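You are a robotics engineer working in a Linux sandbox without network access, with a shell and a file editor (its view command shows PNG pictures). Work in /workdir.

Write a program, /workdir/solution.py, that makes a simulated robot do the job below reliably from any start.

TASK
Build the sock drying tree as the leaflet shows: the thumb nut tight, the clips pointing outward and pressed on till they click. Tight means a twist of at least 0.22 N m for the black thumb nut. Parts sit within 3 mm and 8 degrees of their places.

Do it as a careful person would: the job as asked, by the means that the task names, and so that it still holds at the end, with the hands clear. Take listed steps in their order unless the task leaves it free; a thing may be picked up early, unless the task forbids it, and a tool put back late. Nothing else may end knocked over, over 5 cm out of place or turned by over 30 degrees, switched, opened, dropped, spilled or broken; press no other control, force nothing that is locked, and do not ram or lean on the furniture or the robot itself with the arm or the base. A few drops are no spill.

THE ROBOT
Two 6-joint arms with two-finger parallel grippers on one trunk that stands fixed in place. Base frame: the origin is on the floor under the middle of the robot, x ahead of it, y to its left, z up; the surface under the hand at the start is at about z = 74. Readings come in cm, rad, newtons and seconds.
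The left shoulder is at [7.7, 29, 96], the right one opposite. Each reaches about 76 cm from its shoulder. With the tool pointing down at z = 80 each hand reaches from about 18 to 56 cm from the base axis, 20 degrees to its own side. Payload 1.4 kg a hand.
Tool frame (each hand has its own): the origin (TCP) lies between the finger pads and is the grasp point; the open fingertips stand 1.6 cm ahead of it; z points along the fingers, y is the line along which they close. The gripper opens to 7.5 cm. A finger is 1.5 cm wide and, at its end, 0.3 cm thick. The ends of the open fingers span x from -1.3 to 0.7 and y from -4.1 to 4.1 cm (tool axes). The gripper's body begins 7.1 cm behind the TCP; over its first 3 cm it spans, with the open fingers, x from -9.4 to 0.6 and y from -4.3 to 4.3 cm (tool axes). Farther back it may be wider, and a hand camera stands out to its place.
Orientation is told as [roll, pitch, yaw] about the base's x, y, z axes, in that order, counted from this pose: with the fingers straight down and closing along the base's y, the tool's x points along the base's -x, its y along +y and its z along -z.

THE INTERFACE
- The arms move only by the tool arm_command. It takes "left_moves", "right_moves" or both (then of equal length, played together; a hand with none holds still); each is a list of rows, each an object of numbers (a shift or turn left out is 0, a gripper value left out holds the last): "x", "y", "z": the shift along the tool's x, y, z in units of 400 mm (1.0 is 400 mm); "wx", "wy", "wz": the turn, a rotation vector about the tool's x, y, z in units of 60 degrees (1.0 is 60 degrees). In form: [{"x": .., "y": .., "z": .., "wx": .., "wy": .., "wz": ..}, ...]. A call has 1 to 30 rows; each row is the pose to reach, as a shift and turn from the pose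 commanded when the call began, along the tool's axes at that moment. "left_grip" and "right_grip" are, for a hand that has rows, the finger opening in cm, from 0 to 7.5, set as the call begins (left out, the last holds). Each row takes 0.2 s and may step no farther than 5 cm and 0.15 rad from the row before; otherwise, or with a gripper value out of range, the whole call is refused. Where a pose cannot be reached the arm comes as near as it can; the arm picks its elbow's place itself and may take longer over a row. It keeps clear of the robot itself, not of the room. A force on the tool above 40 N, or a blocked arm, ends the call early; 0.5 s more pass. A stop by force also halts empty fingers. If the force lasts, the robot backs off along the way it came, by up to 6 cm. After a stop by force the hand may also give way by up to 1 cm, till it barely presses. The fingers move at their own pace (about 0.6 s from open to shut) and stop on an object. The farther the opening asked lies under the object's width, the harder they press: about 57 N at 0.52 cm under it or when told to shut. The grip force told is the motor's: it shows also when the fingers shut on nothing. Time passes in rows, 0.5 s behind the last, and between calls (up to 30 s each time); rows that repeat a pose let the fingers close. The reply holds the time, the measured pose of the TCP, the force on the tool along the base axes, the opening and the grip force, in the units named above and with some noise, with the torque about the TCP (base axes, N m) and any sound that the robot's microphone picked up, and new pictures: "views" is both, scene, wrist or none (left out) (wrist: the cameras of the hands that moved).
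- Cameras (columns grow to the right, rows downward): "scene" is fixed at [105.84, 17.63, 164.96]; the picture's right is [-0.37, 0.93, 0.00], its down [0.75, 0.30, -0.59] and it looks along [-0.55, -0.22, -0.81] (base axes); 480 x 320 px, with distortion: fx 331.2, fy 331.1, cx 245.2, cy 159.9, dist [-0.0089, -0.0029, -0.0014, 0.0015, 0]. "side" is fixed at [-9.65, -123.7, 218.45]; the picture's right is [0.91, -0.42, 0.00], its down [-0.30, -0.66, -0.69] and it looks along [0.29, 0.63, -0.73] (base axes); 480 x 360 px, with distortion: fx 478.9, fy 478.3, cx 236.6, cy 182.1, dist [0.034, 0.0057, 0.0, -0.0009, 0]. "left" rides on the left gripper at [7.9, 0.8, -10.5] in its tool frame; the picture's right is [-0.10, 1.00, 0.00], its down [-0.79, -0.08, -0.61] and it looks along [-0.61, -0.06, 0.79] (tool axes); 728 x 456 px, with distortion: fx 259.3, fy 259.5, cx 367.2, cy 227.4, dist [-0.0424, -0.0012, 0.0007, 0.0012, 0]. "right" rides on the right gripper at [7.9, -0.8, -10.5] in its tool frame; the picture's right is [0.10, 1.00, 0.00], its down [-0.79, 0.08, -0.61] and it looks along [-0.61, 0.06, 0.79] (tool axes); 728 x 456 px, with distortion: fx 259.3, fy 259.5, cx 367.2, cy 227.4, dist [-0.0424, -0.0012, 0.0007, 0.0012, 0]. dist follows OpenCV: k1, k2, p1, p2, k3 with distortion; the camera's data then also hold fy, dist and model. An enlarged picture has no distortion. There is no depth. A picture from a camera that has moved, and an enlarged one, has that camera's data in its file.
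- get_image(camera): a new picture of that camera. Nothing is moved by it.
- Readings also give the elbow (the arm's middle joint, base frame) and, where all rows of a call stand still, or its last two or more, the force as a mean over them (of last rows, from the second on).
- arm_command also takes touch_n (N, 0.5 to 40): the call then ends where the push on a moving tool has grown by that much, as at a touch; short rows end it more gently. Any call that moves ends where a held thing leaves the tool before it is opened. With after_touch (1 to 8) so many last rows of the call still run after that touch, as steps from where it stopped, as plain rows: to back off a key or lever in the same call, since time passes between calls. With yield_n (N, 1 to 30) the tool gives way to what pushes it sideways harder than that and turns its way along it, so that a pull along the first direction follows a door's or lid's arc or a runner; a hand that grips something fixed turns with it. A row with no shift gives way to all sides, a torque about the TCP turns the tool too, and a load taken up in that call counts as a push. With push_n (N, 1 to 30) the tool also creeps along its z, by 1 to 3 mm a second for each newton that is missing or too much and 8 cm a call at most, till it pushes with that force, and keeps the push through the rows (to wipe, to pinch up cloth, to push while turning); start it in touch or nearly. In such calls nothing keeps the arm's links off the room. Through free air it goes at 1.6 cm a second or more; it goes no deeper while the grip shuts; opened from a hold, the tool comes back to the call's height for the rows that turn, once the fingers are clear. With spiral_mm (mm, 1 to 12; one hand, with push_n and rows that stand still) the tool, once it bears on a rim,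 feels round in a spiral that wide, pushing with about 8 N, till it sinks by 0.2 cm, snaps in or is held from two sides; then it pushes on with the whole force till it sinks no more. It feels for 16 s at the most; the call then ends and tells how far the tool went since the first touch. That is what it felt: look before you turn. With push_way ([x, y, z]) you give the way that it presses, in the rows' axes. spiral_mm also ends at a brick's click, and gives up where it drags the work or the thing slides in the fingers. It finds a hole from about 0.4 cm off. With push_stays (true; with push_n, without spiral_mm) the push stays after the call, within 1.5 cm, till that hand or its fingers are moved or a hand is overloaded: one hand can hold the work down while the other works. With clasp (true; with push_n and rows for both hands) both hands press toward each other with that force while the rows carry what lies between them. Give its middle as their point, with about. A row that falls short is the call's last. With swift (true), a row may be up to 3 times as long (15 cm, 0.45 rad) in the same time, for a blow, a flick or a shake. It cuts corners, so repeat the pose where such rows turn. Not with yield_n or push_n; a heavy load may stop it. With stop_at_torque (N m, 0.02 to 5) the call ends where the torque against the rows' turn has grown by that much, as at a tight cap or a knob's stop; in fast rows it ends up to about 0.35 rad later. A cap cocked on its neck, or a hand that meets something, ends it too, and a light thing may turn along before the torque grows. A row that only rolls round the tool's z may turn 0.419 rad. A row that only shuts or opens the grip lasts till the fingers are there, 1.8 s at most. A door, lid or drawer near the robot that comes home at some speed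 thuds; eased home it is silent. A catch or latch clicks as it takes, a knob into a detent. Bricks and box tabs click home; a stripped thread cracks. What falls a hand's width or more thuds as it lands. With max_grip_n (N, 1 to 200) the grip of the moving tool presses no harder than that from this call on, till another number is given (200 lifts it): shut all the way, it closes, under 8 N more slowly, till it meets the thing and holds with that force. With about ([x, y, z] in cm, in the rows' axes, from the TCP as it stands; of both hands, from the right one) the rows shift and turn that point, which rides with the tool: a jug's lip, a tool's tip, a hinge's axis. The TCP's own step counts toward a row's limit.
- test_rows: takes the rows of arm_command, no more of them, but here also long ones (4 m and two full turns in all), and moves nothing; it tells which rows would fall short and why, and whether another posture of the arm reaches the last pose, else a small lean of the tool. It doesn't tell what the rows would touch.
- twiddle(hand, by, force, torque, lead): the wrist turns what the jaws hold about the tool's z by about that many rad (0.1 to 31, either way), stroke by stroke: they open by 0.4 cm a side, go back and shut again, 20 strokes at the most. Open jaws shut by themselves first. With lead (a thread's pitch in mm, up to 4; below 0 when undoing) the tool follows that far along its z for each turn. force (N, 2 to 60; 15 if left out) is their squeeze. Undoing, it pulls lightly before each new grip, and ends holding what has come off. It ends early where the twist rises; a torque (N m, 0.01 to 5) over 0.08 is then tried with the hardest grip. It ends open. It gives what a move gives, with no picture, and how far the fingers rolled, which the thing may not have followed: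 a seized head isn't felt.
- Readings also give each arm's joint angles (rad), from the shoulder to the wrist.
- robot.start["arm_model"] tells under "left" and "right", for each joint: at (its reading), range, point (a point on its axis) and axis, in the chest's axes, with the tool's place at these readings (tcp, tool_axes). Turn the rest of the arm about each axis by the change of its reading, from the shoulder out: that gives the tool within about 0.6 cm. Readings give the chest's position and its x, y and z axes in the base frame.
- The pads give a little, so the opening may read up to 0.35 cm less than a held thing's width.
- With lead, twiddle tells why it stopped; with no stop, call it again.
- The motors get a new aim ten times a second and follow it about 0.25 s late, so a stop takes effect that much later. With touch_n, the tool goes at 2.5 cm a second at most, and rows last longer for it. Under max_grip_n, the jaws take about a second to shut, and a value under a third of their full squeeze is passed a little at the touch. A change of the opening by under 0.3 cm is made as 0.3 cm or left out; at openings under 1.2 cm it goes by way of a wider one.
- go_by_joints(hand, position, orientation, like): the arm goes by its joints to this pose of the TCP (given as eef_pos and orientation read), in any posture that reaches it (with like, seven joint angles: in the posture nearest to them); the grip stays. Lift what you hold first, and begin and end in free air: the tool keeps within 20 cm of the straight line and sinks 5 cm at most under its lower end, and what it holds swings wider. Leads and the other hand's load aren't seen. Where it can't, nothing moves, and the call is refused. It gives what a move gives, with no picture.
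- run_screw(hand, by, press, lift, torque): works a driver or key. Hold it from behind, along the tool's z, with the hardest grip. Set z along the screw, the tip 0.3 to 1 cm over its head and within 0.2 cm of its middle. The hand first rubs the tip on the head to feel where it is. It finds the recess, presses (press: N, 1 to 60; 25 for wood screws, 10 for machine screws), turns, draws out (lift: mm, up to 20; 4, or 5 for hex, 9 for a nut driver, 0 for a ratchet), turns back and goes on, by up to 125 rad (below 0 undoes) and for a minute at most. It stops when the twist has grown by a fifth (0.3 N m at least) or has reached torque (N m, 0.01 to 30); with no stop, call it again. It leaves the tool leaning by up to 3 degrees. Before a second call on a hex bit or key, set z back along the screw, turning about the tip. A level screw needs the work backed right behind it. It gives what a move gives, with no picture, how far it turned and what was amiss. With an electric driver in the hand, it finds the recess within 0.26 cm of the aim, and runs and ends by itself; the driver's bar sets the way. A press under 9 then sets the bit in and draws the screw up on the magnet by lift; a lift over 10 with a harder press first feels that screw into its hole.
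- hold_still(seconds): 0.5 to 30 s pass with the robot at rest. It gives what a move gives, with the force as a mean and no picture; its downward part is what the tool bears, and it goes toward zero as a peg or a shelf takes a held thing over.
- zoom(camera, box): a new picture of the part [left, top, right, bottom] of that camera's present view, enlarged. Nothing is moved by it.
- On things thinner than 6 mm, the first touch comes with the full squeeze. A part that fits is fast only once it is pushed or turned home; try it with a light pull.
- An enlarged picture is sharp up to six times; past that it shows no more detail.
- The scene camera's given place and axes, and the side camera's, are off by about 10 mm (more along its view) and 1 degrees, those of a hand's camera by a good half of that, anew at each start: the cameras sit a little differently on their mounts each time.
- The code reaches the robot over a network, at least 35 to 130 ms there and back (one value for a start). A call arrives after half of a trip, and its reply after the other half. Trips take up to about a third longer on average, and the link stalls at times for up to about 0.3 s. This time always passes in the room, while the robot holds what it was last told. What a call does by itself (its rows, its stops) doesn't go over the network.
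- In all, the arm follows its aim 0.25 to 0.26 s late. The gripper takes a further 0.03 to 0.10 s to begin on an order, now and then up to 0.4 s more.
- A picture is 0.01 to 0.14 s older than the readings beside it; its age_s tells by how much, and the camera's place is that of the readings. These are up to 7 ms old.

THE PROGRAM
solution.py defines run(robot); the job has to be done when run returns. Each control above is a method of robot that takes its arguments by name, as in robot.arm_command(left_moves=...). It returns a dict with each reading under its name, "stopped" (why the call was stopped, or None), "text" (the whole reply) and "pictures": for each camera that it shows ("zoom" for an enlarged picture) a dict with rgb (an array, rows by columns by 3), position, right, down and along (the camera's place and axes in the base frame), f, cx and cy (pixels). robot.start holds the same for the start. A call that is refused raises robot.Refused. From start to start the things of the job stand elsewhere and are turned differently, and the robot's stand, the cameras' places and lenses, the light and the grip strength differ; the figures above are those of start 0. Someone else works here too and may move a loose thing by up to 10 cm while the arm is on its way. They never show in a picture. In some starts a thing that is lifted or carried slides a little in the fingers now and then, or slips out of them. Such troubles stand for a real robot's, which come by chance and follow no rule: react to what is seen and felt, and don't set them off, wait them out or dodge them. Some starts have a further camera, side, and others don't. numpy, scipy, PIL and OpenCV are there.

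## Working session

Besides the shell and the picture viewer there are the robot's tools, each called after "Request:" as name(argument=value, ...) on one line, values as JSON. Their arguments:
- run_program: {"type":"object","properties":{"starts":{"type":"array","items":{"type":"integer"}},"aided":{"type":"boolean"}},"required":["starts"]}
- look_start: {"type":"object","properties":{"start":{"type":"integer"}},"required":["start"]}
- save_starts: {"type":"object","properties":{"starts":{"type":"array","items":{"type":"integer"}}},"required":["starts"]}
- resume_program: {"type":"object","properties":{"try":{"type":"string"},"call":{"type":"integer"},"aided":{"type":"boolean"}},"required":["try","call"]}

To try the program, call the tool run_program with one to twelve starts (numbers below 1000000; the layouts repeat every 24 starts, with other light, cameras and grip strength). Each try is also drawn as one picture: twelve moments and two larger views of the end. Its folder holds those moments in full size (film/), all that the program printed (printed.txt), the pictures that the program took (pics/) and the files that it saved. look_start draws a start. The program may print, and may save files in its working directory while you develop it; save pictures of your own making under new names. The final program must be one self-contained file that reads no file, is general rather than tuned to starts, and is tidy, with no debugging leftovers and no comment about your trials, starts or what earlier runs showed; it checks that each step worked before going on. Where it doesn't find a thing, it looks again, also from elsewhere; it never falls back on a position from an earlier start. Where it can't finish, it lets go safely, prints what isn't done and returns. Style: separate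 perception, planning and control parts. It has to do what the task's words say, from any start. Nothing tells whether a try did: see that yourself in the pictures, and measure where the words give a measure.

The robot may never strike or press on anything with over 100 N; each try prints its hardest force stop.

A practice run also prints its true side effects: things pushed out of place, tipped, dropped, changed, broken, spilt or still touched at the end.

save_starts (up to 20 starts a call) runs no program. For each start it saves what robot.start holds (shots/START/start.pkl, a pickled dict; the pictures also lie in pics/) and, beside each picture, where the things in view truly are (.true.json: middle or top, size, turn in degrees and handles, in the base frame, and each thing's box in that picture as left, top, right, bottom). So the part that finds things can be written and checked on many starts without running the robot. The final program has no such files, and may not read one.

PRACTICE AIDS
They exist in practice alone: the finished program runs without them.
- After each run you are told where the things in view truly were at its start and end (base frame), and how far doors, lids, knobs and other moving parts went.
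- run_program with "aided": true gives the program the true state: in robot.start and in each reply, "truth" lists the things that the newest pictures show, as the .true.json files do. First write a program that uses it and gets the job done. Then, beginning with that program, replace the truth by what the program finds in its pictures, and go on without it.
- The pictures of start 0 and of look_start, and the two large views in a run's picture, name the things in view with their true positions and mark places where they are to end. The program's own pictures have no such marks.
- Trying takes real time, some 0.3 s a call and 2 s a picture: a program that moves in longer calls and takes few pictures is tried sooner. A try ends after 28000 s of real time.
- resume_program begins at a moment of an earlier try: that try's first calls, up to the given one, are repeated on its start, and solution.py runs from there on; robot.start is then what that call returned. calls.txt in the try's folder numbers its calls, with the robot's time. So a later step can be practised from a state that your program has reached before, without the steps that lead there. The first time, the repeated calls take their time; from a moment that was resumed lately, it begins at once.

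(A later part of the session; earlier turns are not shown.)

```bash
cd /workdir && ls runs | tail -12 && cat dev/fake.py && cat dev/ed.py && grep -n "##" runs/021_start0/dbg/log.txt | tail -70 | cut -c1-230
```

```text
013_start6
014_start0
015_start0
016_start0
017_start0
017_start6
018_start0
019_start0
020_start0
021_start0
022_start0
023_start0
#!/usr/bin/env python3
# ideal robot, for the planner only. usage: fake.py layout|checkpoint.pkl ...
import sys,json,pickle,glob,time,io; sys.path.insert(0,'/workdir/dev')
from sol import *
import sol
NAMES={'drying tree stand':STAND,'drip collar':DRIP,'yellow hub':HUB,'green arm':ARM,'blue clamp collar':CLAMP,'orange sock clip':CLIP}
def layout(job,s,rng):
    T={}
    for f in glob.glob(f'/workdir/shots/{s}/pics/*.true.json'):
        for t in json.load(open(f))['things']: T[tuple(t['centre'])]=t
    w=job.world
    for c,t in T.items():
        k=NAMES[t['name']]; w.add(k,upright((*c[:2],TABLE),t['yaw']*DEG)@pose((-{ARM:4.3,CLIP:2.2}.get(k,0),0,0)),(0,0,0),(0,0,0))
    tm=TableMap.__new__(TableMap); tm.leaflet=None; top=np.zeros(tm.SIZE,np.uint8); top[10:-1,14:276]=1
    tm.inland=cv2.distanceTransform(top,cv2.DIST_L2,5)*.5; w.table=tm
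    pts=np.vstack([apply(t.place,t.kind.probes) for t in w.things]); st=w.loose(STAND)[0].middle
    y=st[1]+rng.uniform(-8,8); yaw=rng.uniform(-25,25)*DEG
    for x in np.arange(60,85):
        tm.leaflet=upright((x,y,TABLE),yaw)
        if distances(pts,leaflet_blocks(tm.leaflet)).min()>3: break
    while True:
        p=np.array([rng.uniform(25,62),rng.uniform(-50,5),TABLE])
        if distances(p[None]+.5*UP,job.planner.obstacles(job.hands[0])).min()>5: break
    w.add(NUT,upright(p),(0,0,0),(0,0,0))
def fake(arg,verbose):
    rng=np.random.default_rng(abs(hash(arg))%1000 if not arg.isdigit() else int(arg))
    class R:
        start=pickle.load(open(f'/workdir/shots/{int(arg)%24 if arg.isdigit() else 0}/start.pkl','rb')); Refused=KeyError
    job=Job(R); DEV.cfg={}; DEV.checkpoint=lambda j:None; DEV.world=lambda j:None; DEV.troubles=0; ev=[]
    DEV.note=lambda *a: (ev.append(a), print(*a) if verbose and a[1] not in('offset','gripped','confirm','twiddled','slide') else 0) if a[0]=='##' else None
    if arg.isdigit(): layout(job,int(arg)%24,rng)
    else: DEV.restore(job,pickle.load(open(arg,'rb')))
    def follow(s,postures,opening=None,**k):
        P=np.array(postures)
        if ((P<JOINT_LOW-.02)|(P>JOINT_HIGH+.02)).any(): DEV.log('LIMIT',P[-1])
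        s.q=postures[-1]
        if opening is not None: s.opening=s.width=opening
    def grip(s,o): s.opening=o; s.width=o or s.next_width
    Hand.follow=follow; Hand.grip=grip; Hand.reset_aim=lambda s:None; Hand.twiddle=lambda s,*a,**k:dict(text='',stopped='tight')
    for h in job.hands: h.report='click'; h.q=h.readings_for(job.station(h,*job.PARKED))
    g=job.grasp
    def grasp(pick): pick.hand.next_width=pick.grasp.width; g(pick)
    job.grasp=grasp
    for n in 'sight sight_held sight_fingers glance'.split(): setattr(job.eyes,n,lambda *a,**k:True)
    job.eyes.hex_scores=lambda *a,y=rng.integers(60): (np.arange(60)==y)*1.
    exec(open('/workdir/dev/fake_extra.py').read(),globals(),locals())
    job.MOST_TROUBLES=4; t=time.process_time(); out=io.StringIO()
    import contextlib
    try:
        with contextlib.redirect_stdout(sys.stdout if verbose else out): job.build()
    except Trouble as e: ev.append(('##','TROUBLE','fatal '+str(e)))
    print(arg,'mounted',sum(t.mounted for t in job.world.things),'picks',sum(e[1]=='grasp' for e in ev),'staged',[e[2][:4] for e in ev if e[1]=='put down'],'maxcost %.1f'%max([e[6] for e in ev if e[1]=='grasp']+[0]),'cpu %.0f'%(time.process_time()-t),sorted({str(e[1:]) for e in ev if e[1] in('TROUBLE','LIMIT')})[:3],flush=True)
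if __name__=='__main__':
    for a in sys.argv[1:]:
        if a!='-v': fake(a,'-v' in sys.argv)
import os; os.chdir('/workdir')
def sub(p,a,b,n=1):
    s=open(p).read(); assert a in s,(p,a); open(p,'w').write(s.replace(a,b) if n==0 else s.replace(a,b,n))
def cut(p,a,b,new):
    s=open(p).read(); i=s.index(a); j=s.index(b,i+1) if b else len(s); open(p,'w').write(s[:i]+new+s[j:])
12: 595 ## gripped 3.25 of 3.35
15: 597 ## mount thumb nut right [35.79 -3.06 90.49] 98.539 strain 1.551
25: 605 ## offset [0.18 0.04 2.34] gate 1.8 [ 0.01 -0.37 -0.02] True
29: 608 ## offset [-0.02 -0.12  1.14] gate 1.8 [ 0.1  -0.5  -0.18] True
33: 611 ## offset [-0.08 -0.14  0.56] gate 0 [ 0.07 -0.55 -0.26] True
37: 615 ## nut [-0.01 -0.06  0.44]
43: 621 ## nut [-0.07 -0.05  0.4 ]
49: 627 ## nut [-0.08 -0.05  0.33]
55: 633 ## nut [-0.05 -0.09  0.3 ]
61: 639 ## nut [-0.04 -0.06  0.24]
67: 646 ## nut [-0.04 -0.05  0.19]
73: 652 ## nut [-0.01 -0.04  0.09]
79: 659 ## nut [-0.08 -0.04  0.14]
85: 666 ## nut [-0.05 -0.01 -0.01]
91: 673 ## nut [-0.03 -0.02 -0.03]
94: 676 ## reply stopped in row 17 (right hand): the torque grew by the amount asked; the commanded pose is now the measured one ['stopped in row 17 (right hand): the torque grew by the amount asked; the commanded pose is now the 
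95: 676 ## stop the right arm was stopped: stopped in row 17 (right hand): the torque grew by the amount asked; the commanded pose is now the measured one 6.039 [-0.33  0.02 -0.02] [-1.3  0.6  0. ] [0.68 0.71 1.09 1.37 0.01 0.2 ]
96: 677 ## still 6.039 [-0.07  0.02 -0.01] [-0.25  0.35  1.23]
97: 678 ## still 6.039 [-0.12  0.01  0.  ] [-0.56  0.08  0.56]
98: 679 ## still 6.039 [-0.12  0.04  0.04] [-0.67  0.22  0.5 ]
99: 679 ## clock: 1309.4
120: 680 ## opened 6.039 [ 0.02 -0.01 -0.04] [-0.32 -0.11 -0.06]
123: 682 ## nut [-0.01 -0.04 -0.07]
127: 685 ## tight 8.021 8.039 [-0.03 -0.06  0.06] [-0.8  -1.3   0.19] 3.17
129: 686 ## tight 8.001 8.027 [ 0.38 -0.35  0.26] [-3.83 -3.86 -0.01] 3.17
131: 687 ## tight 7.981 8.008 [ 0.42 -0.42  0.26] [-4.11 -3.34 -0.02] 3.17
133: 688 ## tight 7.961 7.997 [ 0.15 -0.12  0.28] [-1.54 -2.2  -0.82] 3.17
135: 689 ## tight 7.941 7.977 [ 0.33 -0.28  0.28] [-2.43 -3.72 -0.16] 3.17
137: 690 ## tight 7.921 7.966 [-0.17  0.05  0.26] [-1.19 -1.12  0.04] 3.17
139: 691 ## tight 7.901 7.944 [ 0.28 -0.23  0.35] [-1.75 -2.44 -0.05] 3.17
141: 692 ## tight 7.881 7.923 [ 0.23 -0.15  0.33] [-0.99 -1.45  0.32] 3.17
143: 693 ## tight 7.861 7.899 [ 0.44 -0.37  0.36] [-2.62 -4.02  0.03] 3.17
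145: 694 ## tight 7.841 7.886 [ 0.38 -0.39  0.34] [-2.56 -3.95  0.18] 3.17
147: 695 ## tight 7.821 7.865 [ 0.26 -0.28  0.37] [-2.96 -3.88  0.17] 3.17
149: 696 ## tight 7.801 7.851 [ 0.22 -0.13  0.39] [-2.07 -2.84 -0.09] 3.17
151: 697 ## tight 7.781 7.835 [ 0.37 -0.37  0.44] [-2.29 -4.5   0.01] 3.17
153: 698 ## tight 7.761 7.815 [ 0.19 -0.22  0.4 ] [-2.13 -3.21 -0.36] 3.17
155: 699 ## tight 7.741 7.793 [ 0.25 -0.2   0.38] [-2.55 -4.1  -0.06] 3.17
157: 700 ## tight 7.721 7.785 [-0.2  0.1  0.4] [-1.04 -2.01  0.17] 3.17
159: 701 ## tight 7.701 7.755 [ 0.25 -0.27  0.48] [-3.12 -3.83 -0.21] 3.17
161: 702 ## tight 7.681 7.734 [ 0.21 -0.29  0.42] [-3.14 -2.6  -0.16] 3.17
163: 703 ## tight 7.661 7.72 [ 0.25 -0.25  0.47] [-2.8  -3.96 -0.01] 3.17
165: 704 ## tight 7.641 7.706 [ 0.19 -0.07  0.52] [-1.43 -2.74 -0.43] 3.17
166: 705 ## still 7.704 [ 0.19 -0.06  0.51] [-1.05 -2.56 -0.22]
167: 706 ## still 7.701 [ 0.19 -0.08  0.47] [-1.34 -2.72  0.12]
168: 707 ## still 7.698 [ 0.17 -0.15  0.44] [-1.43 -2.37 -0.2 ]
170: 708 ## slack 7.701 [ 0.41 -0.78  0.09] [-2.4  -1.48 -0.29]
174: 712 ## confirm thumb nut (np.True_, np.True_) [ 1.23 -1.24 -0.23] [-0.62 -0.3  -0.  ]
175: 713 ## checkpoint 713 sim 1354 real 786
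176: 713 ## thing arm [41.55 -0.66 86.72] yaw 23.5 tilt 0.2 1 mounted
177: 713 ## thing arm [40.68 -6.63 86.77] yaw -36.5 tilt 0.3 1 mounted
178: 713 ## thing arm [35.2  -9.04 86.8 ] yaw -96.2 tilt 0.3 1 mounted
179: 713 ## thing arm [30.23 -5.54 86.81] yaw -156.3 tilt 0.4 1 mounted
180: 713 ## thing arm [30.89  0.68 86.73] yaw 143.1 tilt 0.6 1 mounted
181: 713 ## thing arm [36.51  3.1  86.72] yaw 83.7 tilt 0.4 1 mounted
182: 713 ## thing clamp collar [35.76 -2.92 88.06] yaw -51.5 tilt 0.6 6 mounted
183: 713 ## thing clip [ 49.96 -23.57  73.99] yaw 11.3 tilt 0.0 3 
184: 713 ## thing clip [ 63.21 -42.46  74.  ] yaw -8.0 tilt 0.0 3 
185: 713 ## thing clip [ 36.15 -32.9   74.  ] yaw -19.3 tilt 0.0 1 
186: 713 ## thing clip [ 51.22 -38.99  74.  ] yaw -19.8 tilt 0.0 1 
187: 713 ## thing clip [ 60.14 -20.75  74.  ] yaw 0.4 tilt 0.0 1 
188: 713 ## thing clip [53.91 39.68 74.  ] yaw 20.2 tilt 0.0 1 
189: 713 ## thing drip collar [35.83 -3.04 75.95] yaw 88.8 tilt 0.5 1 mounted
190: 713 ## thing hub [35.82 -3.   86.06] yaw -36.4 tilt 0.1 31 mounted
191: 713 ## thing stand [35.81 -3.04 74.02] yaw 25.0 tilt 0.2 24 mounted
192: 713 ## thing thumb nut [35.89 -3.07 90.43] yaw 98.5 tilt 0.2 1 mounted
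193: 713 ## cal left [ 1.18 -0.67  0.3   1.27  0.07  0.32  0.    0.04  0.04  0.28  0.51  0.  ] mount [ 0.37 -0.41  0.29  0.07 -0.19 -0.12] bias [ -3.51   3.7  -10.37   6.65   2.81  -4.6 ]
194: 713 ## cal right [ 1.79 -0.49 -0.43 -1.51 -0.64 -1.55  0.    0.03  0.09  0.41  0.61  0.  ] mount [-0.1  -0.39  0.2   0.65  0.07  0.58] bias [-1.52 -0.83 -1.75 -1.71  0.93  0.7 ]
195: 713 ## leaflet (array([ 69.5, -14. ,  74. ]), 6)
196: 713 ## time real 786 cpu 6 sim 1354
```

```bash
cd /workdir && cp -r src src_ctx4 && cat dev/fake_extra.py; grep -n "heard" -r runs/022_start0/dbg/log.txt | head -3 | cut -c1-250; ls runs/022_start0 runs/021_start0 | head -30; grep -n "offset\|confirm\|fit" runs/022_start0/dbg/log.txt | head -40 | cut -c1-220
```

```text
45: 746 ## reply None ['heard: snap']
runs/021_start0:
calls.txt
dbg
film
film.png
pics
printed.txt
solution.py

runs/022_start0:
calls.txt
dbg
film
film.png
pics
printed.txt
solution.py
5: 716 fit 328 clip OK seen 28.3 out 0.97 det 0.98 col 0.97 at [ 47.81 -23.99  73.95] yaw 11.3 tilt 0.0 d [ 0.04  0.08 -0.47] [-0.01  0.02 -0.  ]
13: 722 fit 329 held clip OK seen 15.8 out 1.00 det 0.99 col 0.73 at [ 47.85 -24.    76.95] yaw 11.3 tilt 0.3 d [ 0.34  0.07 -0.21] [ 0.21 -0.26 -0.16]
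16: 724 fit 330 arm OK seen 31.0 out 0.97 det 0.95 col 0.98 at [34.31 -1.59 86.81] yaw 140.8 tilt 1.0 d [-0.19  3.13  0.97] [ 0.25  0.77 -2.31]
17: 725 fit 331 held clip OK seen 15.9 out 1.00 det 0.97 col 1.00 at [27.57  3.18 90.72] yaw 142.6 tilt 0.9 d [-0.11  0.16 -0.37] [ 0.02  0.37 -0.17]
22: 729 fit 332 arm OK seen 13.4 out 0.98 det 0.98 col 0.98 at [34.36 -1.83 86.79] yaw 140.3 tilt 0.9 d [ 0.77 -0.17  0.35] [ 0.09  0.05 -0.23]
23: 730 fit 333 held clip OK seen 15.9 out 1.00 det 0.99 col 1.00 at [27.71  3.52 88.66] yaw 140.6 tilt 0.7 d [-0.15  0.07 -0.25] [ 0.07  0.31 -0.18]
24: 730 ## offset [0.01 0.11 1.32] gate 0.942 [-0.14 -0.21  0.23] True
26: 732 fit 334 arm OK seen 10.8 out 1.00 det 1.00 col 1.00 at [34.35 -1.84 86.71] yaw 140.3 tilt 0.6 d [ 0.32 -0.22 -0.48] [-0.54 -0.13 -0.06]
27: 733 fit 335 held clip OK seen 15.9 out 1.00 det 0.98 col 1.00 at [27.81  3.67 87.84] yaw 140.0 tilt 1.0 d [-0.17  0.08 -0.27] [ 0.06  0.35 -0.19]
28: 733 ## offset [ 0.03 -0.05  0.58] gate 0.942 [ 0.83 -0.19 -0.27] True
30: 735 fit 336 arm OK seen 10.2 out 1.00 det 1.00 col 1.00 at [34.31 -1.78 86.75] yaw 140.3 tilt 0.6 d [-0.26  0.39 -0.  ] [ 0.27 -0.12 -0.03]
31: 736 fit 337 held clip OK seen 14.2 out 0.99 det 0.98 col 1.00 at [27.74  3.64 87.27] yaw 140.5 tilt 0.4 d [ 0.18 -0.05 -0.23] [ 0.02  0.32 -0.21]
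32: 736 ## offset [0.01 0.   0.  ] gate 0 [-0.12 -0.08  0.16] True
34: 738 fit 338 arm OK seen 10.3 out 1.00 det 1.00 col 0.98 at [34.34 -1.77 86.77] yaw 140.2 tilt 0.8 d [0.14 0.34 0.2 ] [ 0.13  0.17 -0.06]
35: 739 fit 339 held clip OK seen 13.9 out 1.00 det 0.97 col 1.00 at [27.67  3.71 87.2 ] yaw 140.5 tilt 0.5 d [-0.04  0.09 -0.12] [ 0.04  0.21 -0.17]
36: 739 ## offset [ 0.14  0.03 -0.1 ] gate 0 [-0.16 -0.23  0.32] True
38: 741 fit 340 arm OK seen 10.0 out 0.96 det 0.96 col 0.87 at [34.32 -1.81 86.75] yaw 140.3 tilt 0.8 d [-0.07 -0.17 -0.  ] [-0.03  0.04  0.1 ]
39: 742 fit 341 held clip OK seen 14.1 out 1.00 det 0.98 col 1.00 at [27.78  3.6  87.16] yaw 140.3 tilt 0.6 d [-0.02 -0.01 -0.19] [ 0.01  0.21 -0.18]
40: 742 ## offset [-0.02  0.02 -0.15] gate 0 [-0.15 -0.17 -0.05] True
42: 744 fit 342 arm OK seen 10.1 out 0.96 det 0.96 col 0.87 at [34.32 -1.81 86.75] yaw 140.3 tilt 0.8 d [-0.06 -0.04 -0.06] [-0.09  0.02 -0.04]
43: 745 fit 343 held clip OK seen 13.7 out 1.00 det 0.98 col 1.00 at [27.72  3.64 87.12] yaw 140.3 tilt 0.6 d [-0.06 -0.1  -0.14] [ 0.03  0.2  -0.19]
44: 745 ## offset [ 0.04  0.04 -0.18] gate 0 [-0.11 -0.2   0.07] True
47: 747 fit 344 arm OK seen 11.3 out 0.93 det 0.96 col 0.79 at [34.31 -1.82 86.74] yaw 140.4 tilt 0.6 d [-0.06 -0.15 -0.13] [-0.18 -0.09  0.11]
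48: 748 fit 345 held clip OK seen 12.3 out 1.00 det 0.98 col 1.00 at [27.69  3.64 86.99] yaw 140.3 tilt 0.6 d [ 0.01 -0.01 -0.13] [-0.03  0.12 -0.19]
49: 748 ## offset [ 0.07  0.03 -0.28] gate 0 [-0.19 -0.02 -0.07] True
51: 750 fit 346 arm OK seen 11.2 out 0.93 det 0.92 col 0.75 at [34.32 -1.8  86.74] yaw 140.3 tilt 0.6 d [ 0.01  0.05 -0.14] [-0.2  -0.07 -0.06]
52: 751 fit 347 held clip OK seen 12.2 out 0.98 det 0.98 col 1.00 at [27.72  3.63 86.96] yaw 140.4 tilt 0.4 d [-0.04  0.01 -0.05] [-0.02 -0.08 -0.22]
53: 751 ## offset [ 0.04  0.04 -0.28] gate 0 [-0.04 -0.12  0.07] True
55: 753 fit 348 arm BAD seen 11.4 out 0.95 det 0.91 col 0.58 at [34.29 -1.84 86.73] yaw 141.5 tilt 0.6 d [-0.34 -0.37 -0.17] [-0.21 -0.04  1.16]
56: 754 fit 349 held clip OK seen 12.5 out 0.98 det 0.99 col 1.00 at [27.59  3.46 86.74] yaw 140.3 tilt 1.0 d [-0.04 -0.04  0.01] [-0.12 -0.25 -0.24]
57: 754 ## offset [ 0.02  0.26 -0.5 ] gate 0 [-0.74  0.01  0.03] False
59: 756 fit 350 arm BAD seen 12.0 out 0.78 det 0.75 col 0.35 at [34.33 -1.82 86.73] yaw 141.9 tilt 0.7 d [ 0.04 -0.14 -0.19] [-0.42 -0.12  1.58]
60: 757 fit 351 held clip OK seen 11.7 out 1.00 det 0.99 col 1.00 at [27.55  3.4  86.39] yaw 140.3 tilt 1.5 d [-0.03 -0.01  0.05] [-0.15 -0.4  -0.25]
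61: 757 ## offset [ 0.02  0.32 -0.85] gate 0 [-1.25  0.14 -0.01] False
64: 761 fit 352 arm OK seen 23.3 out 0.93 det 0.93 col 0.94 at [34.38 -1.71 86.78] yaw 140.4 tilt 0.7 d [0.6  0.93 0.34] [ 0.53 -0.1   0.11]
65: 762 fit 353 clip OK seen 26.4 out 0.98 det 0.98 col 0.96 at [27.76  3.67 87.24] yaw 140.4 tilt 0.2 d [-0.34  0.13 -0.38] [-0.2  -0.69  0.05]
66: 762 ## confirm clip (np.True_, np.True_) [-0.32  0.12 -0.33] [-0.21 -0.69  0.05]
72: 767 fit 355 clip OK seen 28.2 out 0.95 det 0.96 col 0.97 at [51.71 38.36 73.88] yaw 20.0 tilt 0.4 d [-1.4  -5.62 -1.2 ] [-0.27  0.27 -0.16]
81: 774 fit 356 held clip OK seen 17.1 out 0.99 det 0.93 col 0.93 at [51.88 38.59 77.39] yaw 19.8 tilt 0.4 d [-0.48  0.14 -0.69] [ 0.28  0.22 -0.22]
84: 777 fit 357 arm OK seen 24.5 out 0.98 det 0.97 col 0.98 at [34.   -3.49 86.91] yaw -158.7 tilt 0.2 d [-1.74  3.03  0.76] [-0.07  0.18 -2.5 ]
```

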